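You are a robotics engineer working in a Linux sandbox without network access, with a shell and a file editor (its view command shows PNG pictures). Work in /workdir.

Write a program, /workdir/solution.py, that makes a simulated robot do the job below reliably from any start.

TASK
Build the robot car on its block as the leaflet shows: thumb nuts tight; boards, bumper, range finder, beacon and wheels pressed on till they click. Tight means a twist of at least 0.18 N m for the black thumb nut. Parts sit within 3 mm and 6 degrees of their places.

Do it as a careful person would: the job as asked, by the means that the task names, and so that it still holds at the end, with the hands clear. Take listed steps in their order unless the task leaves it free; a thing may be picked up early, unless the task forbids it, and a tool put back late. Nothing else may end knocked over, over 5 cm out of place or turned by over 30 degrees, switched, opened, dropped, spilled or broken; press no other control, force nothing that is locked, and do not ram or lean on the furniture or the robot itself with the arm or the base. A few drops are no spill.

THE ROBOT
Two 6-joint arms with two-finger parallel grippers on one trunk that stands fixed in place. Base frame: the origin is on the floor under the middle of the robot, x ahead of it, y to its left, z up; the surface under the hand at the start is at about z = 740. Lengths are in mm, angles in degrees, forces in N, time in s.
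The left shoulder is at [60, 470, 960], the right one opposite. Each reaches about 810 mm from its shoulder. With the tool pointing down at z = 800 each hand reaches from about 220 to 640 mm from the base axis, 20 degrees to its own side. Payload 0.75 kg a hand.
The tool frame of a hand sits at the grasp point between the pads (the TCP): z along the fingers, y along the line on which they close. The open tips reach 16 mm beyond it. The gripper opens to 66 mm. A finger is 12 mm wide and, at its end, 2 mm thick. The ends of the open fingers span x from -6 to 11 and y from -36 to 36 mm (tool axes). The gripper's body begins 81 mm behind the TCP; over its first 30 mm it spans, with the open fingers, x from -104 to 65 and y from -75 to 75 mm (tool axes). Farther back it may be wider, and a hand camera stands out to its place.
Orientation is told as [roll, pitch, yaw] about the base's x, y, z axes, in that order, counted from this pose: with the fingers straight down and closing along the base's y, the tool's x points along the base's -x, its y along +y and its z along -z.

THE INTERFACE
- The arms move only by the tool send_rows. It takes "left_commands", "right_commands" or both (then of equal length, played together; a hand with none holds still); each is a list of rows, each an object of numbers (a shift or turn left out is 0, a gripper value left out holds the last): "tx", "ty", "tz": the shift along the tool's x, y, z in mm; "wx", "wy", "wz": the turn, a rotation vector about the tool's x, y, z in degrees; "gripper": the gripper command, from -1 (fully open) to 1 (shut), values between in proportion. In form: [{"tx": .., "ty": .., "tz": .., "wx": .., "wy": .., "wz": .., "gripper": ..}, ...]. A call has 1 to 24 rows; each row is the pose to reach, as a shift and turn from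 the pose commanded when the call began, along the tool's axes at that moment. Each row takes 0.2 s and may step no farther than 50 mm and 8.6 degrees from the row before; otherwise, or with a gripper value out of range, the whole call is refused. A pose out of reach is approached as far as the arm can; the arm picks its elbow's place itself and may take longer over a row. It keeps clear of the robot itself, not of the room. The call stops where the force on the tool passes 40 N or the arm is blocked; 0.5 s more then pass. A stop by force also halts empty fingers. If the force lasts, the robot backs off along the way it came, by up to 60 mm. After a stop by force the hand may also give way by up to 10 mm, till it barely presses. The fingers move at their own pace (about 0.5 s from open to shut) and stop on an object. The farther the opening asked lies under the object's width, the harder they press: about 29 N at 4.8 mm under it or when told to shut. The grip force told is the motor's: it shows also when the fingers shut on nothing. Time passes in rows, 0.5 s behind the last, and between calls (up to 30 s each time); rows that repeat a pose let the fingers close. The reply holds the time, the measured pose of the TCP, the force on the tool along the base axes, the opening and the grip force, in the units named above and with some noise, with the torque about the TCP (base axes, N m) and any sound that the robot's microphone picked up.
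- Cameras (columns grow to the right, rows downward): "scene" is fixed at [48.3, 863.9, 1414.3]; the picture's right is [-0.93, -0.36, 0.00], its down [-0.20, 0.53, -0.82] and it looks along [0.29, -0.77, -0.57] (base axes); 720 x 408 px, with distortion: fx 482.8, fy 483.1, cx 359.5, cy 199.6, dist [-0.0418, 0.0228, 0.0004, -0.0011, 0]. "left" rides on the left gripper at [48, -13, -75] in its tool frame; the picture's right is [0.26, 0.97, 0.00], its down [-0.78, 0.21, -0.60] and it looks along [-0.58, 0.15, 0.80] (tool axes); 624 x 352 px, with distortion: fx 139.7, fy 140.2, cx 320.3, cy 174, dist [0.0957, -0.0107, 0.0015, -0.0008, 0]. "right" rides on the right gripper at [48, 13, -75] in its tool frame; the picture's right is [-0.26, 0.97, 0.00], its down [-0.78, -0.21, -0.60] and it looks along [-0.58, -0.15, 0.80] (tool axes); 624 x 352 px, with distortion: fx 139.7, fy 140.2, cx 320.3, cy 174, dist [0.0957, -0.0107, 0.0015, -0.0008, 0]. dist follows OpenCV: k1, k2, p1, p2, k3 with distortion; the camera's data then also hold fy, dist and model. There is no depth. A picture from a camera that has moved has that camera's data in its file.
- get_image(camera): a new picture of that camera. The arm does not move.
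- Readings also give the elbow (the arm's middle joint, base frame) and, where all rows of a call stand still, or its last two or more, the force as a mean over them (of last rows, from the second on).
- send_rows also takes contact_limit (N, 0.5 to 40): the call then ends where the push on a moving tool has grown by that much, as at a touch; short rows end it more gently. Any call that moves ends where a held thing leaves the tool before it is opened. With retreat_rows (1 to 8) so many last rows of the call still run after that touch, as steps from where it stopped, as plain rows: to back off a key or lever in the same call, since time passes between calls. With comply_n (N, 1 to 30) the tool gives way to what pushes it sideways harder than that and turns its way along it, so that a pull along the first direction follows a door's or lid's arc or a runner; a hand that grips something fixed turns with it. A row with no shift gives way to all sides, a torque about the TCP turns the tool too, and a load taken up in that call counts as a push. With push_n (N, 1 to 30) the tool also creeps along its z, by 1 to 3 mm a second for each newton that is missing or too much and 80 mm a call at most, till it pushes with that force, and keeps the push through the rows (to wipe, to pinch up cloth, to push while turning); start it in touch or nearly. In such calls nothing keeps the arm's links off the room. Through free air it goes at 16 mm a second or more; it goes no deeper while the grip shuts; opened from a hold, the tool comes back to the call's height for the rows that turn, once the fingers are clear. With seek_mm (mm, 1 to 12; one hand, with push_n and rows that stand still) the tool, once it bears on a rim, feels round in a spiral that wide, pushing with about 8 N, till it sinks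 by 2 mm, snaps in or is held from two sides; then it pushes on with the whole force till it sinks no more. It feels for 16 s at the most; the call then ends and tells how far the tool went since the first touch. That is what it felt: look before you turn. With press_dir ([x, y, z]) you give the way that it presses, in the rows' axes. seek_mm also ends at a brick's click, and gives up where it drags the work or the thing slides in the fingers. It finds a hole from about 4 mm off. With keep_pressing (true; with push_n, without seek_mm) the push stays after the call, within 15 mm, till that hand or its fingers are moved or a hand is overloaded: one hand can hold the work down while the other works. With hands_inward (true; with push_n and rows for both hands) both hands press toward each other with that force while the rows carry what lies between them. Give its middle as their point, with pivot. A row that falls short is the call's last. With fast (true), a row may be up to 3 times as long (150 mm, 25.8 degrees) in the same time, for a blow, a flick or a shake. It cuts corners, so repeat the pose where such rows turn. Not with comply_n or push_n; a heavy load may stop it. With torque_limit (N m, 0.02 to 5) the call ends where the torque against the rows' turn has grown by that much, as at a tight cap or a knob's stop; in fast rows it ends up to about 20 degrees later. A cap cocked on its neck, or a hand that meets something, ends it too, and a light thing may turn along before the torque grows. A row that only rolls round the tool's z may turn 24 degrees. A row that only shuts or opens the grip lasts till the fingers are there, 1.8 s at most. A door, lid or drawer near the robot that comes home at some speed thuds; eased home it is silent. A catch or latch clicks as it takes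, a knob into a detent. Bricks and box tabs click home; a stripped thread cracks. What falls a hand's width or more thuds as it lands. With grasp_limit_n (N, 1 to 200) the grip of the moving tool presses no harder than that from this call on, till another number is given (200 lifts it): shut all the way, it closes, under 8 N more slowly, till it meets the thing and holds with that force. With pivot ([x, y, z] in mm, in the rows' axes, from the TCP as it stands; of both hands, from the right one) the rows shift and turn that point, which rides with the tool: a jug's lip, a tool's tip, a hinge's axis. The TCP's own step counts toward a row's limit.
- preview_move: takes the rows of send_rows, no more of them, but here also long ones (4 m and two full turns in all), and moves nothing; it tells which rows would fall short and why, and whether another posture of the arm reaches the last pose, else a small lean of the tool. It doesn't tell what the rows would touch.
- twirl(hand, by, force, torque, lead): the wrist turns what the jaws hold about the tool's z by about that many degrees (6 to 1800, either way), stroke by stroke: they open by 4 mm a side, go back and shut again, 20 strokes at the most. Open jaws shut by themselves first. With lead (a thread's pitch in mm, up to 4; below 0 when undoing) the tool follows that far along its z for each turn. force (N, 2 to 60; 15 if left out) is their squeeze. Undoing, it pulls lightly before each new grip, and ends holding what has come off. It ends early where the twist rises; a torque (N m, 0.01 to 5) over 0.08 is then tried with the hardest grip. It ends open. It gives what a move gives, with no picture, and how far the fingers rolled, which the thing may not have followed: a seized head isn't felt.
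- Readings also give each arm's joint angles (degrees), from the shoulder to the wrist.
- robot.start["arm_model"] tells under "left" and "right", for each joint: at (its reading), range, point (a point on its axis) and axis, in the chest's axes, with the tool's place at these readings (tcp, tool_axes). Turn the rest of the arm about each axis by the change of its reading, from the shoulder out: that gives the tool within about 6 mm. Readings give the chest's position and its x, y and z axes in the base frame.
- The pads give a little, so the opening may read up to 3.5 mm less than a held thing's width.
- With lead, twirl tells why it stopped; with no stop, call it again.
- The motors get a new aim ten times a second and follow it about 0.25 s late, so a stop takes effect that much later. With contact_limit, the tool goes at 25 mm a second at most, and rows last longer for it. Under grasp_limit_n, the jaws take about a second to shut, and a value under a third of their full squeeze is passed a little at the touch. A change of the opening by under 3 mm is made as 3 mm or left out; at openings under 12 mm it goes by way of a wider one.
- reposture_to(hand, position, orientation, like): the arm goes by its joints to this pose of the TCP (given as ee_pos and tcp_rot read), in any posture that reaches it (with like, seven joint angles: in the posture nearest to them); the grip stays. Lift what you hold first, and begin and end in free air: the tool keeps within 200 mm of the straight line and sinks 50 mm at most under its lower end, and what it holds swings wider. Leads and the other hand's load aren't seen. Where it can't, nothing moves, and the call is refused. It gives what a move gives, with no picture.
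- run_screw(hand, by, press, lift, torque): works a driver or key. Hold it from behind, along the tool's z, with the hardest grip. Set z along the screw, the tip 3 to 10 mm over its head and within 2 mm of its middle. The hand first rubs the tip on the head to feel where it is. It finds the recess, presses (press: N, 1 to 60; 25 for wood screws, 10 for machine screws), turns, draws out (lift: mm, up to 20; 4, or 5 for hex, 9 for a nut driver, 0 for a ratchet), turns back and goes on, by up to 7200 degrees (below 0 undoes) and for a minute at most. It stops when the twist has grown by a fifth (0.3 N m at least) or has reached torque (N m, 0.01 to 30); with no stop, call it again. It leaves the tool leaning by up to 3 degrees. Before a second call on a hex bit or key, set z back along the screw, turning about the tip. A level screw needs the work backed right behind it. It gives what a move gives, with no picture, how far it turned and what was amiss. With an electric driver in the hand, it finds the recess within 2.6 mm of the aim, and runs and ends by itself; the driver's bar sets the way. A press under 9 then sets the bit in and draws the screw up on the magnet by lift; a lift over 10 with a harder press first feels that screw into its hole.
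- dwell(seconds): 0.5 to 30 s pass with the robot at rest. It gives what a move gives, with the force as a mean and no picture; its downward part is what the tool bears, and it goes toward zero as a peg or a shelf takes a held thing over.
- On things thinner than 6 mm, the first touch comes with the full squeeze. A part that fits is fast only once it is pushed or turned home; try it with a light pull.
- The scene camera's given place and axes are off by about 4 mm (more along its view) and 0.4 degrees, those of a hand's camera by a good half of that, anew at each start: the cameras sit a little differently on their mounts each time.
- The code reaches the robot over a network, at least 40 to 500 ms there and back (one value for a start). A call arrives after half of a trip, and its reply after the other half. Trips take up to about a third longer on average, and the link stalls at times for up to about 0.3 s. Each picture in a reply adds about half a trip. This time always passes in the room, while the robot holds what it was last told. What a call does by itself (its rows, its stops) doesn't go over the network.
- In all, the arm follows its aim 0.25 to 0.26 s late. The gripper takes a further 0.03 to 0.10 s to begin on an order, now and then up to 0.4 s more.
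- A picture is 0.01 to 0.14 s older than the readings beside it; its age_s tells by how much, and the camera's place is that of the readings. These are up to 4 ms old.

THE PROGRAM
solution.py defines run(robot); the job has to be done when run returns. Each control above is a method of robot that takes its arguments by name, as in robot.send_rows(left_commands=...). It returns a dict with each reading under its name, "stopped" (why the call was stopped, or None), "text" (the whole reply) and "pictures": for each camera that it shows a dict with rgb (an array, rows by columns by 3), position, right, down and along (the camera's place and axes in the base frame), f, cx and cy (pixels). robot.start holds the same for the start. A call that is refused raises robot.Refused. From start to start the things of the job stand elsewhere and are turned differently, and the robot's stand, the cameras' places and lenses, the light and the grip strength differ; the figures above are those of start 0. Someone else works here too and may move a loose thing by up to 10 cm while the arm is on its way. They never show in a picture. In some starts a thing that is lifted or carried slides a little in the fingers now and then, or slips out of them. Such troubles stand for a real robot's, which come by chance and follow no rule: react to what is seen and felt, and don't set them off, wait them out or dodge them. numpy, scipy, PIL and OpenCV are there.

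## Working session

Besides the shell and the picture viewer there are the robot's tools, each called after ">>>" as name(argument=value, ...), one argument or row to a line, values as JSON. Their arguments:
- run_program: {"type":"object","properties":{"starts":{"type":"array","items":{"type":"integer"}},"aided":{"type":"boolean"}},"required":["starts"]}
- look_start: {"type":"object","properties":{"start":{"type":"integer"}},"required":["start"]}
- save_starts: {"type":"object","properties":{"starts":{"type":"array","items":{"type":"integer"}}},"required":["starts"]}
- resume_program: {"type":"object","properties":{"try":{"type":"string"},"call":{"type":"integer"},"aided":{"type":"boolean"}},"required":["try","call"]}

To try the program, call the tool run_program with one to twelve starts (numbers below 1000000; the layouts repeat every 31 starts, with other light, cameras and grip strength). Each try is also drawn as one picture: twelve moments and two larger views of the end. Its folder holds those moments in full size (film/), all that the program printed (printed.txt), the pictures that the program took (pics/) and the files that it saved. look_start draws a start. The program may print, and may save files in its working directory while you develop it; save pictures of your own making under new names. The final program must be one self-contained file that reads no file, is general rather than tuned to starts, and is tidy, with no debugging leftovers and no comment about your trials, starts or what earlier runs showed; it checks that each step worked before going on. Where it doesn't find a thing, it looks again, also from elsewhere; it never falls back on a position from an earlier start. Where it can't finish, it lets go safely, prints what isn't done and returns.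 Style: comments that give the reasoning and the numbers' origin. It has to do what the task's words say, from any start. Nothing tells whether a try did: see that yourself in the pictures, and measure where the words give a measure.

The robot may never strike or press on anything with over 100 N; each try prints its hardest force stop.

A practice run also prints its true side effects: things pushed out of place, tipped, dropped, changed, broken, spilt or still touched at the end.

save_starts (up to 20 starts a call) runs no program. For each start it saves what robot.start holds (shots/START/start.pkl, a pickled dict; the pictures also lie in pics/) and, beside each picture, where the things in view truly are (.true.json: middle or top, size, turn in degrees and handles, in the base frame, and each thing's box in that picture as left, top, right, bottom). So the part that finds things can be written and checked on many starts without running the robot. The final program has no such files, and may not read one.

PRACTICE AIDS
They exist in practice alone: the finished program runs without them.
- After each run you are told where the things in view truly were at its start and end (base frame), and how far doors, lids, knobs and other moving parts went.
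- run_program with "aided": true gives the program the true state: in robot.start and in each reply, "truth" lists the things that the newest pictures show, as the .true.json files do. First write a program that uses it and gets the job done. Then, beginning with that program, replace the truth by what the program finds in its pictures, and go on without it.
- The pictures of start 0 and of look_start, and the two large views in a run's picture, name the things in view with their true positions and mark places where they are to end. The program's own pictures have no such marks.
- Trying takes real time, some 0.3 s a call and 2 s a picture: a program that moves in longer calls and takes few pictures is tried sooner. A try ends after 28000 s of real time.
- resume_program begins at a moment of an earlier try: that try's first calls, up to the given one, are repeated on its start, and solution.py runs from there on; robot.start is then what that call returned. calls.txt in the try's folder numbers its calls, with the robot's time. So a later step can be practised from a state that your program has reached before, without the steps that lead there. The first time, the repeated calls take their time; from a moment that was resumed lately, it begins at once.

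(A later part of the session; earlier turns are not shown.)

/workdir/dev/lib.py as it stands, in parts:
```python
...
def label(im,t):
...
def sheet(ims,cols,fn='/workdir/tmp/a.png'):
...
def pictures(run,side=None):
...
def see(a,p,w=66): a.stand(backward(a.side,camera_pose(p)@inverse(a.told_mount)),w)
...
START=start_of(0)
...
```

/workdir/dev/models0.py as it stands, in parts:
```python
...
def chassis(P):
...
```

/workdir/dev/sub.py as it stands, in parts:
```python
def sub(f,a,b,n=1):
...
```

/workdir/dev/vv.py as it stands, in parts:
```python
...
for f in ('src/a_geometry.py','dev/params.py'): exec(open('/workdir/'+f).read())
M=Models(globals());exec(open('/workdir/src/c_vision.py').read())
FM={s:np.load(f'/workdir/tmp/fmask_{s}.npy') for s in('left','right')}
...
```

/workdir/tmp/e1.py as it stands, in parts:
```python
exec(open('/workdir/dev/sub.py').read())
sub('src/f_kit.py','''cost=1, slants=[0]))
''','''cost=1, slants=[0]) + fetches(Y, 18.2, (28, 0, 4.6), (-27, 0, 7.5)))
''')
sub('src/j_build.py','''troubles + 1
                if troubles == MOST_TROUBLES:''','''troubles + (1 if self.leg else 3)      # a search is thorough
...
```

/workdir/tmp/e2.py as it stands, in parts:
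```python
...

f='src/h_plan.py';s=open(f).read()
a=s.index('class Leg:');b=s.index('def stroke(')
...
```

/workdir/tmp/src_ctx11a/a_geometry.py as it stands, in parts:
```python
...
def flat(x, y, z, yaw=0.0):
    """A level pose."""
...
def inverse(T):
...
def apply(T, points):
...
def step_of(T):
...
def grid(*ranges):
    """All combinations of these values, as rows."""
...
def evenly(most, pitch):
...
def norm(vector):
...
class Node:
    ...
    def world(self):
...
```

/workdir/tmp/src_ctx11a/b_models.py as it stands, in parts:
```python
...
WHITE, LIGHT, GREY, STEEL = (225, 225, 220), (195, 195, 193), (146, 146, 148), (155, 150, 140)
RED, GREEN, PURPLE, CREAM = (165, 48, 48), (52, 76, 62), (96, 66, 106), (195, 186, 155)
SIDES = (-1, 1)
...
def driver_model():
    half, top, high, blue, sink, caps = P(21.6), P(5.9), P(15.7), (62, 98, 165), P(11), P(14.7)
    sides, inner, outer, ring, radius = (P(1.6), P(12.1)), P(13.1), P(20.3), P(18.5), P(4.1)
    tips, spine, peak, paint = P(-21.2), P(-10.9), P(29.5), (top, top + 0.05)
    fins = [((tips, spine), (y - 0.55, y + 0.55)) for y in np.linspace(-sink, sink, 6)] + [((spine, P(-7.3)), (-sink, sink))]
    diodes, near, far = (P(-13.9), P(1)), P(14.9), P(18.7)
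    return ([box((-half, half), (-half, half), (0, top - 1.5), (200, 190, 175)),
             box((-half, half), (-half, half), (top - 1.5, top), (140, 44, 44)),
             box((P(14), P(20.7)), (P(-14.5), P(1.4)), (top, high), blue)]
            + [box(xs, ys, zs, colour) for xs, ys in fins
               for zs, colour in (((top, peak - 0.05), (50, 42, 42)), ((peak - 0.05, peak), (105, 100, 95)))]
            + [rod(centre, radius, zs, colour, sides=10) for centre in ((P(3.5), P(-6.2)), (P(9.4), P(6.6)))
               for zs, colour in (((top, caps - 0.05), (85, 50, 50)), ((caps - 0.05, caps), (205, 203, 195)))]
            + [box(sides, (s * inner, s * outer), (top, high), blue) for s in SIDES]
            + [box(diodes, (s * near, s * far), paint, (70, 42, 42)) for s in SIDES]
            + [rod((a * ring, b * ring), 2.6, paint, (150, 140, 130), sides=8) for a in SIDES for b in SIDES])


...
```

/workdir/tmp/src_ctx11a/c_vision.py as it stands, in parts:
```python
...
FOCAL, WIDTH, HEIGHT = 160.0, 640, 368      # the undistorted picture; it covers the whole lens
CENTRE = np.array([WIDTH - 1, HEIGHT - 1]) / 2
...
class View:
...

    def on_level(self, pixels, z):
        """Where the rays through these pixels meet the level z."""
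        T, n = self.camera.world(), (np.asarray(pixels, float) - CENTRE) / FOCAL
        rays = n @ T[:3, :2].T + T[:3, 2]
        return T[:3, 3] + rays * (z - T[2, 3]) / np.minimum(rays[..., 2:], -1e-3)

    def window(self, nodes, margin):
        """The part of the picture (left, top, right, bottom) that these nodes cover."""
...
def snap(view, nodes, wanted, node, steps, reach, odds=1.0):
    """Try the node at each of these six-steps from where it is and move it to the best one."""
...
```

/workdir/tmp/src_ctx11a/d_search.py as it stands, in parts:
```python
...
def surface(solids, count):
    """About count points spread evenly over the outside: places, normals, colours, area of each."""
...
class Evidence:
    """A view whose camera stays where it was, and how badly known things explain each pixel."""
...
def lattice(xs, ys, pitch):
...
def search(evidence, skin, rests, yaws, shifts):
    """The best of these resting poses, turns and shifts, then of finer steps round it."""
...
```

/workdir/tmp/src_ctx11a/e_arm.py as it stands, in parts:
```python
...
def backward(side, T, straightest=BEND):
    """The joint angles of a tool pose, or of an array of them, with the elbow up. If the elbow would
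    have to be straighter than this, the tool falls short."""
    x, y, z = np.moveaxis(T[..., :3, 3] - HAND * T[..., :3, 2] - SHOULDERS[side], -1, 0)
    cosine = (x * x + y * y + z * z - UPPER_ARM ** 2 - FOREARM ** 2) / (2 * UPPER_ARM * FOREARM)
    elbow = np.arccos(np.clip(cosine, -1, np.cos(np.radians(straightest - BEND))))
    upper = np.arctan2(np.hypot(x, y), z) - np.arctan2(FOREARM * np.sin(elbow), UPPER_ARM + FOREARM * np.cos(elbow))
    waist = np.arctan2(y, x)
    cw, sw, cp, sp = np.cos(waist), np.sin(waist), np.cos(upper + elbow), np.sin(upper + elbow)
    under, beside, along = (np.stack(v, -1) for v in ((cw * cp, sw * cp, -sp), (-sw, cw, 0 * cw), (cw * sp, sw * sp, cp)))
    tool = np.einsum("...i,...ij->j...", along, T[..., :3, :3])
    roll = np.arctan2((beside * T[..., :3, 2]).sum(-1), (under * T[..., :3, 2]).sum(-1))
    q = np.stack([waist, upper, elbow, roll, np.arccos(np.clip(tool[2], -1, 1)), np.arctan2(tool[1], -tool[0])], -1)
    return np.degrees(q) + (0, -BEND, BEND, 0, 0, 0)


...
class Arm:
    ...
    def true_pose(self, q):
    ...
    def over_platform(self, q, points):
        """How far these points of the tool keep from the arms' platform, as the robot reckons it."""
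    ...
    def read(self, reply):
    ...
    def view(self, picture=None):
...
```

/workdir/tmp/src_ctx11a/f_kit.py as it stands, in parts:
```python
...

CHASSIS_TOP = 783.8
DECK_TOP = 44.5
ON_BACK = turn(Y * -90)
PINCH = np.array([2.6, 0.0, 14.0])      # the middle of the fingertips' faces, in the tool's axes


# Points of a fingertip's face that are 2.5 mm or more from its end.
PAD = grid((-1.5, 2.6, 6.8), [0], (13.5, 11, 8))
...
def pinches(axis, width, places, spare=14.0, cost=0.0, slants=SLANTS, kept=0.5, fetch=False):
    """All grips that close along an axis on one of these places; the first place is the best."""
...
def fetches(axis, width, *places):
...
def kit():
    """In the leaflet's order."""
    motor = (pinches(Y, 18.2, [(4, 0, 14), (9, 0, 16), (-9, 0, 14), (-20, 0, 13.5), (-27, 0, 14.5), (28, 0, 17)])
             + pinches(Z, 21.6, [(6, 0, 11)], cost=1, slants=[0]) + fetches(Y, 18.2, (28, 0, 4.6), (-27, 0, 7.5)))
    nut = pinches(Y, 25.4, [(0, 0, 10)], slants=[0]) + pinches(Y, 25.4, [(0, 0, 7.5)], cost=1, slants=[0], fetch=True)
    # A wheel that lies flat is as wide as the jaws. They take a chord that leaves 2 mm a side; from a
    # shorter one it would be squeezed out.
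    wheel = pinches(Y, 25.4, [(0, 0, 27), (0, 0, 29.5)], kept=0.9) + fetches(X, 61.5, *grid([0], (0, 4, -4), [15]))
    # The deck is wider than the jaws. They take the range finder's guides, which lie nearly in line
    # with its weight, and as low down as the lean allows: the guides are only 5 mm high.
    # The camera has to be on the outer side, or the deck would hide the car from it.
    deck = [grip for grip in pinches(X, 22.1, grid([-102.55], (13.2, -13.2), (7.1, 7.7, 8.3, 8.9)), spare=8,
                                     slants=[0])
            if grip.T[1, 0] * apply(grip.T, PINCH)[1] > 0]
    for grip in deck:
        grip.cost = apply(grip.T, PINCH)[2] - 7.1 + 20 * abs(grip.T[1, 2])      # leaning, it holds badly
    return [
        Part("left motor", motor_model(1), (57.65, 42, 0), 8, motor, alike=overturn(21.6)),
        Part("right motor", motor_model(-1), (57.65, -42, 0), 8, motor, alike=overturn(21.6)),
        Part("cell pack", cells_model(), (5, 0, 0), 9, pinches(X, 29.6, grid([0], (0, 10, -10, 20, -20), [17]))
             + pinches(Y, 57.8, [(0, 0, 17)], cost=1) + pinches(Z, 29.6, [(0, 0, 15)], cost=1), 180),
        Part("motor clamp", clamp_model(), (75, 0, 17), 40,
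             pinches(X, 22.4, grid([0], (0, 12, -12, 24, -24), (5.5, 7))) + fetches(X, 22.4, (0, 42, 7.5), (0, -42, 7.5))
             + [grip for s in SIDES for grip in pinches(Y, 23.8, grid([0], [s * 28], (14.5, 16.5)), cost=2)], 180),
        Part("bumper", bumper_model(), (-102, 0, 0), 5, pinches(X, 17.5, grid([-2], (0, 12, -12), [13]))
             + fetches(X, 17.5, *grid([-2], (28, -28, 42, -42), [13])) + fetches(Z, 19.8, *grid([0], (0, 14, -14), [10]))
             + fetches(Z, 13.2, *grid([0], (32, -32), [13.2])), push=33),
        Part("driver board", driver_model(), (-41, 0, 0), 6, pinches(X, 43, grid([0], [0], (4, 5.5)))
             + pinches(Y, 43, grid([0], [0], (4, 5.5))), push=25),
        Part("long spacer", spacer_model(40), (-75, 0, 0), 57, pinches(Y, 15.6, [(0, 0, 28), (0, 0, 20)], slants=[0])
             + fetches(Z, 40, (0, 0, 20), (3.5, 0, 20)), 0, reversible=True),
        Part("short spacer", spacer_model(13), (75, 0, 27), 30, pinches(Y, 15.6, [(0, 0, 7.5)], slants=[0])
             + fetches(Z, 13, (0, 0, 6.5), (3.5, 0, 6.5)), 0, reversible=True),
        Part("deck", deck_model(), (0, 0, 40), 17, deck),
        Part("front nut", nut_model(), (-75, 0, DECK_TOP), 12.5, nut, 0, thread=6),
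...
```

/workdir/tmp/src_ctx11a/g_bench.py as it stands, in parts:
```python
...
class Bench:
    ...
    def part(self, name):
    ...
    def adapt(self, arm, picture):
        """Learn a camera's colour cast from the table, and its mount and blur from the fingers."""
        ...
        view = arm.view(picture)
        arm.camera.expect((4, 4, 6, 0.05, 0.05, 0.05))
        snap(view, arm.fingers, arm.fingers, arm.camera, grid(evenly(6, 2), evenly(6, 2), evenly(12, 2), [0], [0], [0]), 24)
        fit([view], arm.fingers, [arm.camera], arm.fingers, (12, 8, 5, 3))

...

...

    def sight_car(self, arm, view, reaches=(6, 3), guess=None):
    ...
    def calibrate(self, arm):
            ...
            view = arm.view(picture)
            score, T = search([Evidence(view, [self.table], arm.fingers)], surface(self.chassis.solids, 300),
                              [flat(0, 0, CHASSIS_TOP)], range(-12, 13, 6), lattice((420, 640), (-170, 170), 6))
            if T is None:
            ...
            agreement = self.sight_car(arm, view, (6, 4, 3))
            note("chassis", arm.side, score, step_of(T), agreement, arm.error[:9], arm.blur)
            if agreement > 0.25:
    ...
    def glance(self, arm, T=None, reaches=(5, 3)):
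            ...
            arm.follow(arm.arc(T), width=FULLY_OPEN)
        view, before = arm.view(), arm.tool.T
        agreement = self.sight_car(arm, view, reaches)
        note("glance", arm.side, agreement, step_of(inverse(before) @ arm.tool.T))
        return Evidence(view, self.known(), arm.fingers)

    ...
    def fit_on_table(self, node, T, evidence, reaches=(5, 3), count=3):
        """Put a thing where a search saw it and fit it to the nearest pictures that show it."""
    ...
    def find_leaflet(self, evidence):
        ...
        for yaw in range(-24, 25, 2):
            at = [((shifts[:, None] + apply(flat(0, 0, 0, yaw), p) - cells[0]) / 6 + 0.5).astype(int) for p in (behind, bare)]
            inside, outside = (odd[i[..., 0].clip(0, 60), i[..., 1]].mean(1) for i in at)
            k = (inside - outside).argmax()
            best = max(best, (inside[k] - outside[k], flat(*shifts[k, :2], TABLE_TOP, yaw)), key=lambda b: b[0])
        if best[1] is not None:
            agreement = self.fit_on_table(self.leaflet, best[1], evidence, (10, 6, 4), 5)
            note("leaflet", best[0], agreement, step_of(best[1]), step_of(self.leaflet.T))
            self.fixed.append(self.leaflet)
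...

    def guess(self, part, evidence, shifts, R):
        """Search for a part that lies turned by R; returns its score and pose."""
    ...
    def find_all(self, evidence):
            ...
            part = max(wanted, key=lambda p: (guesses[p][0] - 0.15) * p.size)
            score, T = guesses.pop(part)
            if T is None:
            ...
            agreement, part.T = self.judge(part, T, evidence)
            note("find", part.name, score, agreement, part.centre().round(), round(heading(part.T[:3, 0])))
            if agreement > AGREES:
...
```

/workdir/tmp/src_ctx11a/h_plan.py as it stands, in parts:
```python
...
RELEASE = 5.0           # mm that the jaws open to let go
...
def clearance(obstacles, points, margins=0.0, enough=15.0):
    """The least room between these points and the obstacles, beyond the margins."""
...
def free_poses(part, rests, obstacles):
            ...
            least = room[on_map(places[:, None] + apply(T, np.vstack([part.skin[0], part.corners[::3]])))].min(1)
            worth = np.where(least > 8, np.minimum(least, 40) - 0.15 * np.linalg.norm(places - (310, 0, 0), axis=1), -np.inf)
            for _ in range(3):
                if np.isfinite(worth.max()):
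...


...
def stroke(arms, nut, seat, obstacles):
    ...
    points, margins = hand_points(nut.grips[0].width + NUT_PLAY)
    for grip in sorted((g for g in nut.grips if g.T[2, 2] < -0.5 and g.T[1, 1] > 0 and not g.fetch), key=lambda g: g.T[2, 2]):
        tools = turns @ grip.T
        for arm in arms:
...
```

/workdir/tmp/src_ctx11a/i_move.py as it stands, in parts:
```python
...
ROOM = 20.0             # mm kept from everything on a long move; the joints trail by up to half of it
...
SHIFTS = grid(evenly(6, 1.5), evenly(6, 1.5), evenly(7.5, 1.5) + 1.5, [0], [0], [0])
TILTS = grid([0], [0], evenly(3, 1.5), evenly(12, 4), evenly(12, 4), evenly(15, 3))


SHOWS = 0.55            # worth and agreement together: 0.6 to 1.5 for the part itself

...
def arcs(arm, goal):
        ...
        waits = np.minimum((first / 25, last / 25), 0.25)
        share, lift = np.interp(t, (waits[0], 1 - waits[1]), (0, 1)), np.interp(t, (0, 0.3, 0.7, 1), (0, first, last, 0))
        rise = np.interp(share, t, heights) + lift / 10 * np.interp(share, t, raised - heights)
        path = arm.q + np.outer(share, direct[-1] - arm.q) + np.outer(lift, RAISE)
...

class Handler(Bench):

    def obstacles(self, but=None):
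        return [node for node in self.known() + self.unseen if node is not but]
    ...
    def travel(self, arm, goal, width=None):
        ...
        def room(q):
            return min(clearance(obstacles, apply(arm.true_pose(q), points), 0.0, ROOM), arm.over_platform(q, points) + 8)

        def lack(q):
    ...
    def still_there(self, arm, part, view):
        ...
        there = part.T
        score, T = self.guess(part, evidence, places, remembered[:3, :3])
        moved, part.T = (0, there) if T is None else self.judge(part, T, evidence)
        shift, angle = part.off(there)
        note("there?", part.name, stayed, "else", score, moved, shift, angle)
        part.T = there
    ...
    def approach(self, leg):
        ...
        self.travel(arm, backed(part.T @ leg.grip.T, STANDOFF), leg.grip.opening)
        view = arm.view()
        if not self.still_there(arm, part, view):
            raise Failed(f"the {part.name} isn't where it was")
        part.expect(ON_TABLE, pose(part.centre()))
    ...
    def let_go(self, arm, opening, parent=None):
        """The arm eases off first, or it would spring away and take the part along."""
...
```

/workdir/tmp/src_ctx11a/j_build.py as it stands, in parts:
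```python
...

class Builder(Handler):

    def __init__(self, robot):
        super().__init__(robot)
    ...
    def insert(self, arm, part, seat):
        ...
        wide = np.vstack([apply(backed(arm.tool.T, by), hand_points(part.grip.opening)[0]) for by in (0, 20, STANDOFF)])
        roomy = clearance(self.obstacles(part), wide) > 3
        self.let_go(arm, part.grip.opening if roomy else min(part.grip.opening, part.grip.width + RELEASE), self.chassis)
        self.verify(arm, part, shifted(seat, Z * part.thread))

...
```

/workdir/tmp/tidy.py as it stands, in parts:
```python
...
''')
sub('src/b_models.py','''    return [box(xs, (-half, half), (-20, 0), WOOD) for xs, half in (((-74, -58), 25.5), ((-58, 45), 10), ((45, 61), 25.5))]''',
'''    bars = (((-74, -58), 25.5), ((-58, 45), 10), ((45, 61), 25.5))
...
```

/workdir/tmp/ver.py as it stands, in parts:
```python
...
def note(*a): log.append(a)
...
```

```bash
cd /workdir && cat >> tmp/tidy.py <<'EOF'
sub('src/b_models.py','''np.linspace(-sink, sink, 6)] + [((spine, P(-7.3)), (-sink, sink))]''','''np.linspace(-sink, sink, 6)]
    fins.append(((spine, P(-7.3)), (-sink, sink)))''')
sub('src/b_models.py','RED, GREEN, PURPLE, CREAM = (165, 48, 48), ','GREEN, PURPLE, CREAM = ')
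sub('src/c_vision.py','''    def on_level(self, pixels, z):
        """Where the rays through these pixels meet the level z."""
        T, n = self.camera.world(), (np.asarray(pixels, float) - CENTRE) / FOCAL
        rays = n @ T[:3, :2].T + T[:3, 2]
        return T[:3, 3] + rays * (z - T[2, 3]) / np.minimum(rays[..., 2:], -1e-3)

''','')
sub('src/e_arm.py','''    under, beside, along = (np.stack(v, -1) for v in ((cw * cp, sw * cp, -sp), (-sw, cw, 0 * cw), (cw * sp, sw * sp, cp)))
''','''    forearm = (cw * cp, sw * cp, -sp), (-sw, cw, 0 * cw), (cw * sp, sw * sp, cp)
    under, beside, along = (np.stack(axis, -1) for axis in forearm)
''')
sub('src/f_kit.py','''    nut = pinches(Y, 25.4''','''    clamp = (pinches(X, 22.4, grid([0], (0, 12, -12, 24, -24), (5.5, 7))) + fetches(X, 22.4, (0, 42, 7.5), (0, -42, 7.5))
             + [grip for s in SIDES for grip in pinches(Y, 23.8, grid([0], [s * 28], (14.5, 16.5)), cost=2)])
    bumper = (pinches(X, 17.5, grid([-2], (0, 12, -12), [13])) + fetches(X, 17.5, *grid([-2], (28, -28, 42, -42), [13]))
              + fetches(Z, 19.8, *grid([0], (0, 14, -14), [10])) + fetches(Z, 13.2, *grid([0], (32, -32), [13.2])))
    nut = pinches(Y, 25.4''')
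sub('src/f_kit.py','''    clamp = (pinches(X, 22.4, grid([0], (0, 12, -12, 24, -24), (5.5, 7))) + fetches(X, 22.4, (0, 42, 7.5), (0, -42, 7.5))
''','''    clamp = (pinches(X, 22.4, grid([0], (0, 12, -12, 24, -24), (5.5, 7)))
             + fetches(X, 22.4, *grid([0], (42, -42), [7.5]))
''')
sub('src/f_kit.py','''(75, 0, 17), 40,
             pinches(X, 22.4, grid([0], (0, 12, -12, 24, -24), (5.5, 7))) + fetches(X, 22.4, (0, 42, 7.5), (0, -42, 7.5))
             + [grip for s in SIDES for grip in pinches(Y, 23.8, grid([0], [s * 28], (14.5, 16.5)), cost=2)], 180),''','''(75, 0, 17), 40, clamp, 180),''')
sub('src/f_kit.py','''(-102, 0, 0), 5, pinches(X, 17.5, grid([-2], (0, 12, -12), [13]))
             + fetches(X, 17.5, *grid([-2], (28, -28, 42, -42), [13])) + fetches(Z, 19.8, *grid([0], (0, 14, -14), [10]))
             + fetches(Z, 13.2, *grid([0], (32, -32), [13.2])), push=33),''','''(-102, 0, 0), 5, bumper, push=33),''')
sub('src/f_kit.py','''    """In the leaflet's order."""''','''    """In the leaflet's order. Seats, entries and grips follow from the models' sizes."""''')
sub('src/g_bench.py','''        snap(view, arm.fingers, arm.fingers, arm.camera, grid(evenly(6, 2), evenly(6, 2), evenly(12, 2), [0], [0], [0]), 24)
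''','''        mounts = grid(evenly(6, 2), evenly(6, 2), evenly(12, 2), [0], [0], [0])      # thrice the error that is told
        snap(view, arm.fingers, arm.fingers, arm.camera, mounts, 24)
''')
sub('src/g_bench.py','''            score, T = search([Evidence(view, [self.table], arm.fingers)], surface(self.chassis.solids, 300),
                              [flat(0, 0, CHASSIS_TOP)], range(-12, 13, 6), lattice((420, 640), (-170, 170), 6))''','''            _, T = search([Evidence(view, [self.table], arm.fingers)], surface(self.chassis.solids, 300),
                          [flat(0, 0, CHASSIS_TOP)], range(-12, 13, 6), lattice((420, 640), (-170, 170), 6))''')
sub('src/g_bench.py','note("chassis", arm.side, score, ','note("chassis", arm.side, ')
sub('src/g_bench.py','''        view, before = arm.view(), arm.tool.T
        agreement = self.sight_car(arm, view, reaches)
        note("glance", arm.side, agreement, step_of(inverse(before) @ arm.tool.T))
''','''        view = arm.view()
        self.sight_car(arm, view, reaches)
''')
sub('src/g_bench.py','''            at = [((shifts[:, None] + apply(flat(0, 0, 0, yaw), p) - cells[0]) / 6 + 0.5).astype(int) for p in (behind, bare)]
''','''            at = [((shifts[:, None] + apply(flat(0, 0, 0, yaw), p) - cells[0]) / 6 + 0.5).astype(int)
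                  for p in (behind, bare)]
''')
sub('src/g_bench.py','''            agreement = self.fit_on_table(self.leaflet, best[1], evidence, (10, 6, 4), 5)
            note("leaflet", best[0], agreement, ''','''            self.fit_on_table(self.leaflet, best[1], evidence, (10, 6, 4), 5)
            note("leaflet", best[0], ''')
sub('src/g_bench.py','score, T = guesses.pop(part)','_, T = guesses.pop(part)')
sub('src/g_bench.py','note("find", part.name, score, ','note("find", part.name, ')
sub('src/h_plan.py','''            worth = np.where(least > 8, np.minimum(least, 40) - 0.15 * np.linalg.norm(places - (310, 0, 0), axis=1), -np.inf)
''','''            far = np.linalg.norm(places - (310, 0, 0), axis=1)      # there both hands can stand upright
            worth = np.where(least > 8, np.minimum(least, 40) - 0.15 * far, -np.inf)
''')
sub('src/h_plan.py','''    for grip in sorted((g for g in nut.grips if g.T[2, 2] < -0.5 and g.T[1, 1] > 0 and not g.fetch), key=lambda g: g.T[2, 2]):
''','''    from_above = [grip for grip in nut.grips if grip.T[2, 2] < -0.5 and grip.T[1, 1] > 0 and not grip.fetch]
    for grip in sorted(from_above, key=lambda g: g.T[2, 2]):
''')
sub('src/i_move.py','''        share, lift = np.interp(t, (waits[0], 1 - waits[1]), (0, 1)), np.interp(t, (0, 0.3, 0.7, 1), (0, first, last, 0))
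''','''        share = np.interp(t, (waits[0], 1 - waits[1]), (0, 1))
        lift = np.interp(t, (0, 0.3, 0.7, 1), (0, first, last, 0))
''')
sub('src/i_move.py','''            return min(clearance(obstacles, apply(arm.true_pose(q), points), 0.0, ROOM), arm.over_platform(q, points) + 8)
''','''            among_things = clearance(obstacles, apply(arm.true_pose(q), points), 0.0, ROOM)
            return min(among_things, arm.over_platform(q, points) + 8)
''')
sub('src/i_move.py','score, T = self.guess(part, evidence, places, remembered[:3, :3])','_, T = self.guess(part, evidence, places, remembered[:3, :3])')
sub('src/i_move.py','stayed, "else", score, moved','stayed, "else", moved')
sub('src/i_move.py','''evenly(15, 3))


SHOWS''','''evenly(15, 3))
SHOWS''')
sub('src/j_build.py','''        roomy = clearance(self.obstacles(part), wide) > 3
        self.let_go(arm, part.grip.opening if roomy else min(part.grip.opening, part.grip.width + RELEASE), self.chassis)
''','''        spare = np.inf if clearance(self.obstacles(part), wide) > 3 else RELEASE
        self.let_go(arm, min(part.grip.opening, part.grip.width + spare), self.chassis)
''')
sub('src/i_move.py','class Handler(Bench):\n','class Handler(Bench):\n    """Moves the hands and the parts among what is known, and finds again what is lost."""\n')
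sub('src/j_build.py','class Builder(Handler):\n','class Builder(Handler):\n    """Takes the parts in order, fits each in its own way and checks it."""\n')
sub('src/f_kit.py','''in the tool's axes


# Points''','''in the tool's axes
# Points''')
sub('src/f_kit.py','''CHASSIS_TOP = 783.8
DECK_TOP = 44.5
''','''CHASSIS_TOP = 783.8     # the table's top and the block's height
DECK_TOP = 44.5         # over the chassis: the long spacer and the deck's thickness
''')
EOF
python tmp/tidy.py && python dev/final.py
```

```text
2484 lines
undefined set()
```

>>> run_program(
  starts=[36,37],
)

```text
start 36: the program ran to its end; ended at 1742 s after 849 calls; force stops 0; side effects: none; picture: runs/057_start36/film.png
truly, at the start (base frame, mm): drive motor middle [632.0, 171.0, 751.0], turned -161.0 degrees; drive motor middle [590.0, -53.0, 751.0], turned 5.0 degrees; motor clamp middle [348.0, 182.0, 749.0], turned -117.0 degrees; cell pack middle [430.0, 158.0, 755.0], turned -17.0 degrees; short spacer middle [562.0, 486.0, 746.0], turned -13.0 degrees; long spacer middle [455.0, 287.0, 760.0], turned -10.0 degrees; car deck middle [527.0, -312.0, 771.0], turned -90.0 degrees; purple battery middle [256.0, 290.0, 763.0], turned 4.0 degrees; kit wheel middle [621.0, 249.0, 773.0], turned 86.0 degrees; kit wheel middle [544.0, -186.0, 773.0], turned 114.0 degrees; driver board middle [483.0, 345.0, 755.0], turned -162.0 degrees; bumper middle [318.0, 435.0, 750.0], turned -152.0 degrees; black thumb nut middle [419.0, -183.0, 747.0], turned 155.0 degrees; black thumb nut middle [467.0, -32.0, 747.0], turned 123.0 degrees; kit breadboard middle [283.0, -128.0, 745.0], turned 151.0 degrees; controller board middle [313.0, -240.0, 750.0], turned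 -44.0 degrees
truly, at the end (base frame, mm): drive motor middle [569.0, 95.0, 795.0], turned 20.0 degrees; drive motor middle [569.0, 5.0, 795.0], turned 163.0 degrees; motor clamp middle [586.0, 50.0, 809.0], turned -89.0 degrees; cell pack middle [517.0, 50.0, 799.0], turned 90.0 degrees; car deck middle [511.0, 50.0, 834.0], turned -90.0 degrees; purple battery middle [613.0, 50.0, 850.0], turned -90.0 degrees; kit wheel middle [590.0, 120.0, 795.0], turned 1.0 degrees; kit wheel middle [590.0, -19.0, 795.0], turned 0.0 degrees; driver board middle [471.0, 50.0, 799.0], turned -90.0 degrees; bumper middle [408.0, 51.0, 794.0], turned -91.0 degrees; black thumb nut middle [587.0, 50.0, 834.0], turned 100.0 degrees; black thumb nut middle [437.0, 51.0, 835.0], turned 51.0 degrees; kit breadboard middle [476.0, 50.0, 832.0], turned -91.0 degrees; controller board middle [539.0, 50.0, 838.0], turned -90.0 degrees; range finder middle [408.0, 50.0, 842.0], turned -90.0 degrees; beacon middle [437.0, 20.0, 844.0], turned -163.0 degrees
The front nut took a twist of 0.45 N m.
The rear nut took a twist of 0.28 N m.
The car is built.

start 37: the program ran to its end; ended at 2117 s after 997 calls; force stops 0; side effects: none; picture: runs/057_start37/film.png
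truly, at the start (base frame, mm): drive motor middle [662.0, 201.0, 751.0], turned -172.0 degrees; drive motor middle [607.0, -60.0, 751.0], turned -3.0 degrees; motor clamp middle [504.0, 213.0, 749.0], turned -55.0 degrees; cell pack middle [517.0, 329.0, 755.0], turned 46.0 degrees; short spacer middle [515.0, -46.0, 746.0], turned -110.0 degrees; long spacer middle [378.0, 178.0, 760.0], turned 81.0 degrees; car deck middle [512.0, -326.0, 771.0], turned -90.0 degrees; purple battery middle [571.0, 187.0, 763.0], turned -92.0 degrees; kit wheel middle [615.0, 270.0, 773.0], turned 101.0 degrees; kit wheel middle [703.0, -163.0, 773.0], turned 93.0 degrees; driver board middle [570.0, 401.0, 755.0], turned 93.0 degrees; bumper middle [653.0, 139.0, 750.0], turned 6.0 degrees; black thumb nut middle [416.0, -60.0, 747.0], turned 28.0 degrees; black thumb nut middle [427.0, 258.0, 747.0], turned -111.0 degrees; kit breadboard middle [353.0, 82.0, 745.0], turned -45.0 degrees; controller board middle [509.0, -150.0, 750.0], turned -152.0 degrees
truly, at the end (base frame, mm): drive motor middle [620.0, 95.0, 795.0], turned 16.0 degrees; drive motor middle [620.0, 5.0, 795.0], turned 168.0 degrees; motor clamp middle [638.0, 50.0, 809.0], turned 91.0 degrees; cell pack middle [568.0, 50.0, 799.0], turned -90.0 degrees; car deck middle [563.0, 51.0, 834.0], turned -90.0 degrees; purple battery middle [664.0, 50.0, 850.0], turned -90.0 degrees; kit wheel middle [642.0, 119.0, 795.0], turned 180.0 degrees; kit wheel middle [641.0, -19.0, 795.0], turned 0.0 degrees; driver board middle [521.0, 50.0, 799.0], turned -90.0 degrees; bumper middle [458.0, 50.0, 794.0], turned -91.0 degrees; black thumb nut middle [487.0, 50.0, 835.0], turned -17.0 degrees; black thumb nut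 middle [637.0, 50.0, 834.0], turned 76.0 degrees; kit breadboard middle [527.0, 51.0, 832.0], turned -90.0 degrees; controller board middle [590.0, 50.0, 837.0], turned -91.0 degrees; range finder middle [459.0, 51.0, 842.0], turned -90.0 degrees; beacon middle [488.0, 21.0, 844.0], turned -171.0 degrees
The front nut took a twist of 0.31 N m.
Trouble: the rear nut doesn't show where it should be in the jaws.
The rear nut took a twist of 0.37 N m.
Trouble: send_rows was refused (row 1 steps farther than a row can; nothing moved).
Trouble: send_rows was refused (row 1 steps farther than a row can; nothing moved).
Stopped: send_rows was refused (row 1 steps farther than a row can; nothing moved).
Trouble: send_rows was refused (row 1 steps farther than a row can; nothing moved).
Not done: right wheel.
```

```bash
cd /workdir && ls runs/057_start37 && tail -40 runs/057_start37/calls.txt | cut -c1-260
```

```text
calls.txt
film
film.png
pics
printed.txt
solution.py
952 2038.8 s get_image
953 2041.3 s send_rows
954 2041.4 s get_image
955 2043.5 s send_rows
956 2043.6 s get_image
957 2046.9 s send_rows
958 2050.3 s send_rows
959 2051.1 s reposture_to
960 2052.1 s send_rows
961 2054.0 s send_rows
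962 2056.4 s send_rows
963 2056.5 s get_image
964 2062.1 s send_rows
965 2067.7 s send_rows
966 2069.9 s send_rows
967 2070.0 s get_image
968 2076.0 s send_rows
969 2077.8 s send_rows
970 2077.8 s get_image
971 2085.6 s send_rows
972 2085.7 s get_image
973 2088.1 s send_rows
974 2088.2 s get_image
975 2089.3 s send_rows
976 2090.3 s send_rows
977 2091.3 s send_rows
978 2093.1 s send_rows
979 2094.1 s send_rows
980 2095.7 s send_rows
981 2095.8 s get_image
982 2098.6 s send_rows
983 2098.7 s get_image
984 2100.8 s send_rows
985 2100.9 s get_image
986 2104.3 s send_rows
987 2107.6 s send_rows
988 2109.6 s send_rows
989 2112.5 s send_rows
990 2113.3 s reposture_to
991 2116.6 s send_rows
```

View /workdir/runs/057_start37/film.png

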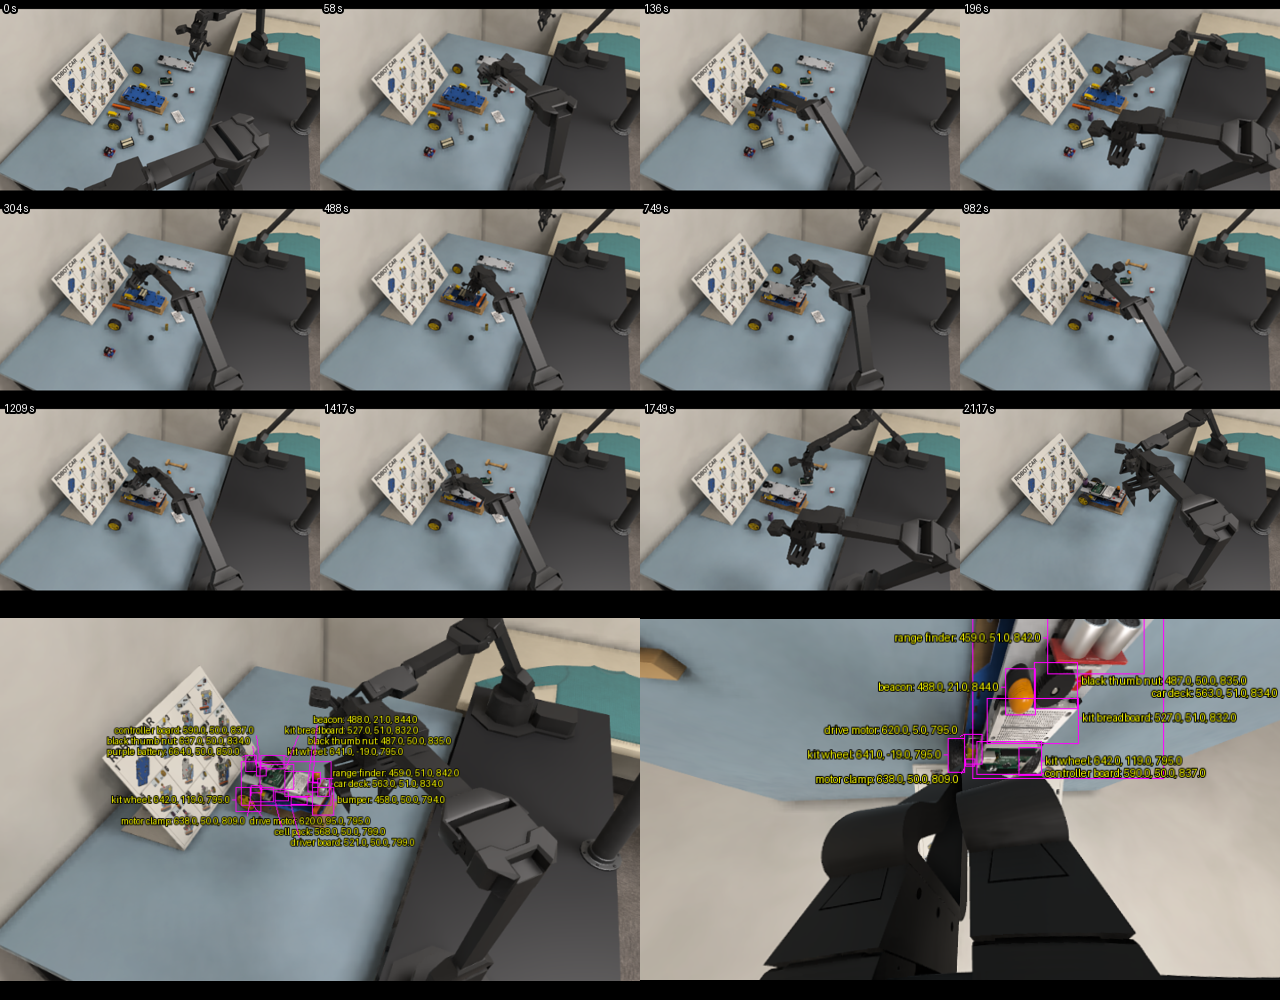

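```bash
cd /workdir && ls runs/057_start37/pics | tail -14; cat dev/lib.py | head -80
```

```text
974_left.json
974_left.png
976_left.json
976_left.png
984_left.json
984_left.png
986_left.json
986_left.png
988_left.json
988_left.png
997_left.json
997_left.png
999_left.json
999_left.png
"offline: all of src in this namespace plus viewing helpers"
import glob,re,pickle,json,time,sys,os
P=lambda v:v
for f in sorted(glob.glob('/workdir/src/*.py')): exec(compile(open(f).read(),f,'exec'))
exec(open('/workdir/dev/harness.py').read())
from PIL import Image
def load(f): return Loader(open(f,'rb')).load()
def label(im,t):
    im=np.ascontiguousarray(im);cv2.putText(im,str(t),(3,14),0,0.45,(255,255,0),1);return im
def sheet(ims,cols,fn='/workdir/tmp/a.png'):
    h=max(i.shape[0] for i in ims);w=max(i.shape[1] for i in ims);rows=-(-len(ims)//cols);o=np.zeros((rows*h,cols*w,3),np.uint8)
    for k,i in enumerate(ims): o[k//cols*h:k//cols*h+i.shape[0],k%cols*w:k%cols*w+i.shape[1]]=i
    Image.fromarray(o).save(fn)
def pictures(run,side=None):
    o=[]
    for f in sorted(glob.glob(f'{run}/pics/*.png')):
        n,s=os.path.basename(f)[:-4].split('_')[:2]
        if s=='scene' or (side and s!=side) or not os.path.exists(f[:-3]+'json'): continue
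        p=json.load(open(f[:-3]+'json'));p['rgb']=np.array(Image.open(f).convert('RGB'));p['side']=s;p['n']=int(n);o.append(p)
    return o
def start_of(k):
    class R: start=pickle.load(open(f'/workdir/shots/{k}/start.pkl','rb'))
    return R
def see(a,p,w=66): a.stand(backward(a.side,camera_pose(p)@inverse(a.told_mount)),w)
def ovs(run,ns=None,cols=4,size=300):
    run=glob.glob(f'/workdir/runs/{run}*')[0];fs=sorted(glob.glob(run+'/ov*.jpg'));fs=[f for f in fs if ns is None or int(f[-8:-4]) in ns];ims=[]
    for f in fs:
        im=np.array(Image.open(f));k=size/max(im.shape[:2]);ims.append(label(cv2.resize(im,None,fx=k,fy=k,interpolation=cv2.INTER_AREA),f[-8:-4]))
    sheet(ims,cols)
def offline(run,n):
    class R: start=Refused=None
    os.chdir('/workdir/tmp');b=resumed(R(),run,n);os.chdir('/workdir');return b
def why(b,p,end=True,top=3):
    obs=b.obstacles(p);ghost=Node('ghost',np.eye(4),p.solids)
    for a in b.arms:
        rows=[]
        for T in p.twins(b.seat(p) if end else p.world())[::3 if p.period==0 else 1]:
            tools=T@np.array([g.T for g in p.grips]);c=strain(a,tools,p.entry+HOVER if end else LIFT);ghost.T=T
            for k in np.nonzero(np.isfinite(c))[0]:
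                g=p.grips[k];pts,m=hand_points(min(g.opening,g.width+RELEASE) if end else g.opening)
                sw=np.vstack([apply(backed(tools[k],by),pts) for by in (0,20,STANDOFF)])
                r=[(clearance([o],sw,np.tile(m,3),4.),o.name) for o in obs]+[(clearance([ghost],sw,0,4.),'own')]
                rows.append((min(r),np.degrees(np.arccos(-tools[k][2,2].clip(-1,1))),tools[k][2,0]>0,apply(g.T,PINCH),c[k]))
        rows.sort(key=lambda r:-r[0][0]);print(' ',p.name,'end' if end else 'start',a.side,len(rows),' '.join(f'[{r[0][0]:.1f} {r[0][1]} lean{r[1]:.0f} up{int(r[2])} {r[3].round()} c{r[4]:.1f}]' for r in rows[:top]))
def shot(run,n):
    "Builder and View as they were at debug picture n"
    S=pickle.load(open(glob.glob(f'/workdir/runs/{run}*/st{n}.pkl')[0],'rb'))
    class R: start=pickle.load(open('/workdir/shots/0/start.pkl','rb'))
    b=Builder(R());restore(b,S);a=[x for x in b.arms if x.side==S['side']][0]
    v=a.view(R.start['pictures'][a.side]);v.image=S['image'].astype(np.float32);return b,a,v,b.part(S['part'])
def zoom(v,nodes,c,h,size=330,edges=True):
    T=v.camera.world();z=c-T[:3,3];z/=norm(z);x=np.cross(T[:3,1],z);x/=norm(x);y=np.cross(z,x)
    a=(np.arange(size)-size/2+.5)/size*2*h;A,B=np.meshgrid(a,a);uv=v.pixels(c+A[...,None]*x+B[...,None]*y).astype(np.float32)
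    im=(255*(cv2.remap(v.image,uv,None,cv2.INTER_CUBIC).clip(0,255)/255)**.7).astype(np.uint8)
    l,t=np.maximum(uv.reshape(-1,2).min(0).astype(int)-2,0);r,b=np.minimum(uv.reshape(-1,2).max(0).astype(int)+3,(WIDTH,HEIGHT));col=draw(v,nodes,(l,t,r,b),4)[0]
    col=cv2.remap(col,(uv-np.float32([l,t])+.5)*4-.5,None,cv2.INTER_LINEAR).clip(0,255).astype(np.uint8)
    if edges: g=cv2.Canny(col,10,24)>0;im[g&(np.indices(g.shape).sum(0)%4<2)]=(255,0,255)
    return im
def dry(b):
    "make sends only record"
    b.sent=[]
    for a in b.arms:
        def snd(aims,width=None,a=a,**k):
            b.sent.append((a.side,a.aim.copy(),np.array(aims)));a.aim=np.array(aims[-1]);a.stand(a.aim.copy(),a.width if width is None else width)
        a.send=snd
    return b
def shots(pat,name,held=None,fitted=False):
    o=[]
    for f in sorted(glob.glob(f'/workdir/runs/{pat}*/st*.pkl')):
        S=pickle.load(open(f,'rb'))
        if name in S['part'] and held in (None,any(a[2] for a in S['arms'])): o.append((f.split('/')[-2],int(f.split('st')[-1][:-4])))
    return o
def drawn(v,nodes,c,h,size=330):
    w=copy.copy(v);w.image=soften(draw(v,nodes)[0],2,.6);return zoom(w,[],c,h,size,False)
def evid(b,S):
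    restore(b,S);a=[x for x in b.arms if x.side==S['side']][0]
    v=a.view(START.start['pictures'][a.side]);v.image=S['image'].astype(np.float32);return Evidence(v,b.known(),a.fingers)
START=start_of(0)
def drops(pat='05'):
    return sorted(glob.glob(f'/workdir/runs/{pat}*/drop*.pkl'),key=lambda f:(f.split('/')[-2],int(f.split('drop')[-1][:-4])))
```

```bash
cd /workdir && cat > tmp/t.py <<'EOF'
exec(open('dev/lib.py').read())
np.set_printoptions(precision=1,suppress=True,linewidth=200)
run='runs/057_start37'
print(sorted(os.listdir(run+'/pics'),key=lambda f:int(f.split('_')[0]))[-20::2])
ps=sorted(pictures(run),key=lambda p:p['n'])[-12:]
b=Builder(START)
for p in ps:
    a=[x for x in b.arms if x.side==p['side']][0];see(a,p);print(p['n'],p['side'],a.q,a.tool.T[:3,3])
sheet([label(cv2.resize(p['rgb'],(312,176)),f"{p['n']} {p['side']}") for p in ps],4)
EOF
python tmp/t.py
```

```text
['1018_left.png', '1021_left.json', '1028_left.png', '1032_right.json', '1035_right.png', '1037_right.json', '1039_right.json', '1046_right.png', '1048_right.png', '1050_right.png']
1007 left [-24.8  40.9  75.5  18.4  45.2 -46.2] [602.  268.5 831.1]
1016 left [-24.5  41.3  73.6  18.   46.7 -45.2] [607.3 270.5 836.8]
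1018 left [-36.2  52.3  57.1  27.6  45.2 -51. ] [621.8 140.9 831.5]
1021 left [-36.4  53.6  54.   27.2  46.7 -50.2] [625.6 134.9 834.1]
1028 left [-38.2  47.5  57.6  24.3  49.4 -51. ] [601.6 122.7 873. ]
1032 right [  18.7   62.9   41.5    2.1   61.5 -160.4] [ 657.7 -260.6  774.8]
1035 right [ 35.7  62.3  48.8 -23.9  21.5  25.7] [663.7 -72.4 808.8]
1037 right [27.2 49.2 62.5 -7.3 31.6 23.9] [ 657.  -178.2  840.6]
1039 right [26.8 55.2 55.5 -5.2 32.4 21. ] [ 672.4 -171.8  817.1]
1046 right [26.6 57.2 49.6 -4.6 36.1 20. ] [ 682.9 -168.3  826.4]
1048 right [ 43.8  58.1  54.9 -47.1  30.9  69.8] [612.1 -44.6 820.1]
1050 right [ 44.1  59.6  51.7 -45.9  32.2  68.4] [615.2 -38.5 821.4]
```

View /workdir/tmp/a.png

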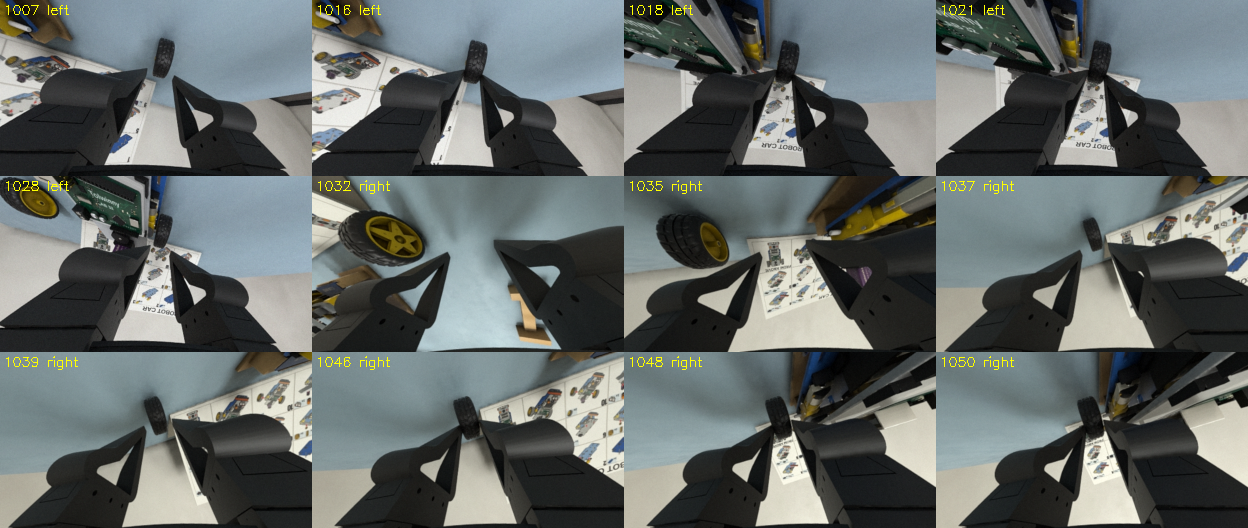

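```bash
cd /workdir && cp solution.py tmp/clean_a.py && cat > solution.py <<'EOF'
def run(robot):
    print(robot.start["text"])
EOF
```

```text
(no output)
```

>>> resume_program(
  try="057_start37",
  call=989,
)

```text
start 37: the program ran to its end; ended at 2112 s after 0 calls; force stops 0; side effects: none; picture: runs/058_start37/film.png
truly, at the start (base frame, mm): drive motor middle [662.0, 201.0, 751.0], turned -172.0 degrees; drive motor middle [607.0, -60.0, 751.0], turned -3.0 degrees; motor clamp middle [504.0, 213.0, 749.0], turned -55.0 degrees; cell pack middle [517.0, 329.0, 755.0], turned 46.0 degrees; short spacer middle [515.0, -46.0, 746.0], turned -110.0 degrees; long spacer middle [378.0, 178.0, 760.0], turned 81.0 degrees; car deck middle [512.0, -326.0, 771.0], turned -90.0 degrees; purple battery middle [571.0, 187.0, 763.0], turned -92.0 degrees; kit wheel middle [615.0, 270.0, 773.0], turned 101.0 degrees; kit wheel middle [703.0, -163.0, 773.0], turned 93.0 degrees; driver board middle [570.0, 401.0, 755.0], turned 93.0 degrees; bumper middle [653.0, 139.0, 750.0], turned 6.0 degrees; black thumb nut middle [416.0, -60.0, 747.0], turned 28.0 degrees; black thumb nut middle [427.0, 258.0, 747.0], turned -111.0 degrees; kit breadboard middle [353.0, 82.0, 745.0], turned -45.0 degrees; controller board middle [509.0, -150.0, 750.0], turned -152.0 degrees
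truly, at the end (base frame, mm): drive motor middle [620.0, 95.0, 795.0], turned 17.0 degrees; drive motor middle [620.0, 5.0, 795.0], turned 167.0 degrees; motor clamp middle [637.0, 50.0, 809.0], turned 91.0 degrees; cell pack middle [567.0, 50.0, 799.0], turned -90.0 degrees; long spacer middle [488.0, 50.0, 804.0], turned -147.0 degrees; car deck middle [563.0, 50.0, 834.0], turned -90.0 degrees; purple battery middle [664.0, 51.0, 850.0], turned -90.0 degrees; kit wheel middle [642.0, 119.0, 795.0], turned -180.0 degrees; kit wheel middle [641.0, -20.0, 795.0], turned 0.0 degrees; driver board middle [521.0, 50.0, 799.0], turned -90.0 degrees; bumper middle [458.0, 50.0, 794.0], turned -91.0 degrees; black thumb nut middle [487.0, 50.0, 835.0], turned -16.0 degrees; black thumb nut middle [637.0, 50.0, 834.0], turned 76.0 degrees; kit breadboard middle [527.0, 50.0, 832.0], turned -90.0 degrees; controller board middle [590.0, 50.0, 837.0], turned -90.0 degrees; range finder middle [459.0, 50.0, 842.0], turned -89.0 degrees
time: 2111.9
left_ee_pos: [282.6, 470.3, 1001.3]
left_tcp_rot: [-1.1, 0.3, -0.6]
left_contact_force: [-2.0, 0.2, 0.2]
left_wrist_torque: [0.1, 0.1, -0.05]
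left_grip_width: 65.5
left_grip_force: 0.1
left_joint angles: [-1.1, -24.6, 0.0, 125.5, 1.1, 79.5, -2.0]
left_elbow: [-11.1, 469.1, 1258.1]
right_ee_pos: [495.1, -28.5, 916.8]
right_tcp_rot: [-7.6, -33.6, 26.2]
right_contact_force: [0.9, 0.6, 1.0]
right_wrist_torque: [-0.06, 0.17, -0.11]
right_grip_width: 0.0
right_grip_force: 24.3
right_joint angles: [52.0, 39.7, 0.0, 64.0, -27.1, 51.8, 40.5]
right_elbow: [205.9, -283.0, 1152.9]
right joints allow a turn about the tool's z of: [130.0, -210.0]
chest position: [0.0, -0.0, 960.1]
chest axes: [[1.0, 0.0, 0.0], [0.0, 1.0, 0.0], [0.0, 0.0, 1.0]]
stops so far: 1
stopped in row 8 (right hand): the held thing left the tool; the commanded pose is now the measured one
```

```bash
cd /workdir && cat > solution.py <<'EOF'
def run(robot):
    print("\n".join(l for l in robot.start["text"].splitlines() if not l.startswith(("left", "chest"))))
EOF
```

```text
(no output)
```

>>> resume_program(
  try="057_start37",
  call=988,
)

```text
start 37: the program ran to its end; ended at 2109 s after 0 calls; force stops 0; side effects: kc wheel1 is still touched; picture: runs/059_start37/film.png
truly, at the start (base frame, mm): drive motor middle [662.0, 201.0, 751.0], turned -172.0 degrees; drive motor middle [607.0, -60.0, 751.0], turned -3.0 degrees; motor clamp middle [504.0, 213.0, 749.0], turned -55.0 degrees; cell pack middle [517.0, 329.0, 755.0], turned 46.0 degrees; short spacer middle [515.0, -46.0, 746.0], turned -110.0 degrees; long spacer middle [378.0, 178.0, 760.0], turned 81.0 degrees; car deck middle [512.0, -326.0, 771.0], turned -90.0 degrees; purple battery middle [571.0, 187.0, 763.0], turned -92.0 degrees; kit wheel middle [615.0, 270.0, 773.0], turned 101.0 degrees; kit wheel middle [703.0, -163.0, 773.0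], turned 93.0 degrees; driver board middle [570.0, 401.0, 755.0], turned 93.0 degrees; bumper middle [653.0, 139.0, 750.0], turned 6.0 degrees; black thumb nut middle [416.0, -60.0, 747.0], turned 28.0 degrees; black thumb nut middle [427.0, 258.0, 747.0], turned -111.0 degrees; kit breadboard middle [353.0, 82.0, 745.0], turned -45.0 degrees; controller board middle [509.0, -150.0, 750.0], turned -152.0 degrees
truly, at the end (base frame, mm): drive motor middle [620.0, 95.0, 795.0], turned 31.0 degrees; drive motor middle [620.0, 6.0, 795.0], turned -175.0 degrees; motor clamp middle [637.0, 51.0, 809.0], turned 91.0 degrees; cell pack middle [567.0, 51.0, 799.0], turned -90.0 degrees; long spacer middle [487.0, 51.0, 804.0], turned -147.0 degrees; car deck middle [562.0, 51.0, 834.0], turned -90.0 degrees; purple battery middle [663.0, 51.0, 850.0], turned -90.0 degrees; kit wheel middle [641.0, 120.0, 795.0], turned -180.0 degrees; kit wheel middle [641.0, -19.0, 795.0], turned 1.0 degrees; driver board middle [521.0, 51.0, 799.0], turned -90.0 degrees; bumper middle [458.0, 51.0, 794.0], turned -91.0 degrees; black thumb nut middle [487.0, 51.0, 835.0], turned -17.0 degrees; black thumb nut middle [637.0, 51.0, 834.0], turned 76.0 degrees; kit breadboard middle [526.0, 51.0, 832.0], turned -90.0 degrees; controller board middle [589.0, 50.0, 837.0], turned -90.0 degrees; range finder middle [458.0, 51.0, 842.0], turned -89.0 degrees
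time: 2109.1
right_ee_pos: [617.4, -23.7, 822.1]
right_tcp_rot: [9.0, -48.4, 3.3]
right_contact_force: [12.7, -1.8, -6.1]
right_wrist_torque: [-1.03, 0.07, -0.62]
right_grip_width: 27.1
right_grip_force: 31.1
right_joint angles: [44.6, 62.5, 0.0, 45.5, -41.1, 34.1, 64.0]
right_elbow: [268.9, -264.0, 1045.9]
stops so far: 1
```

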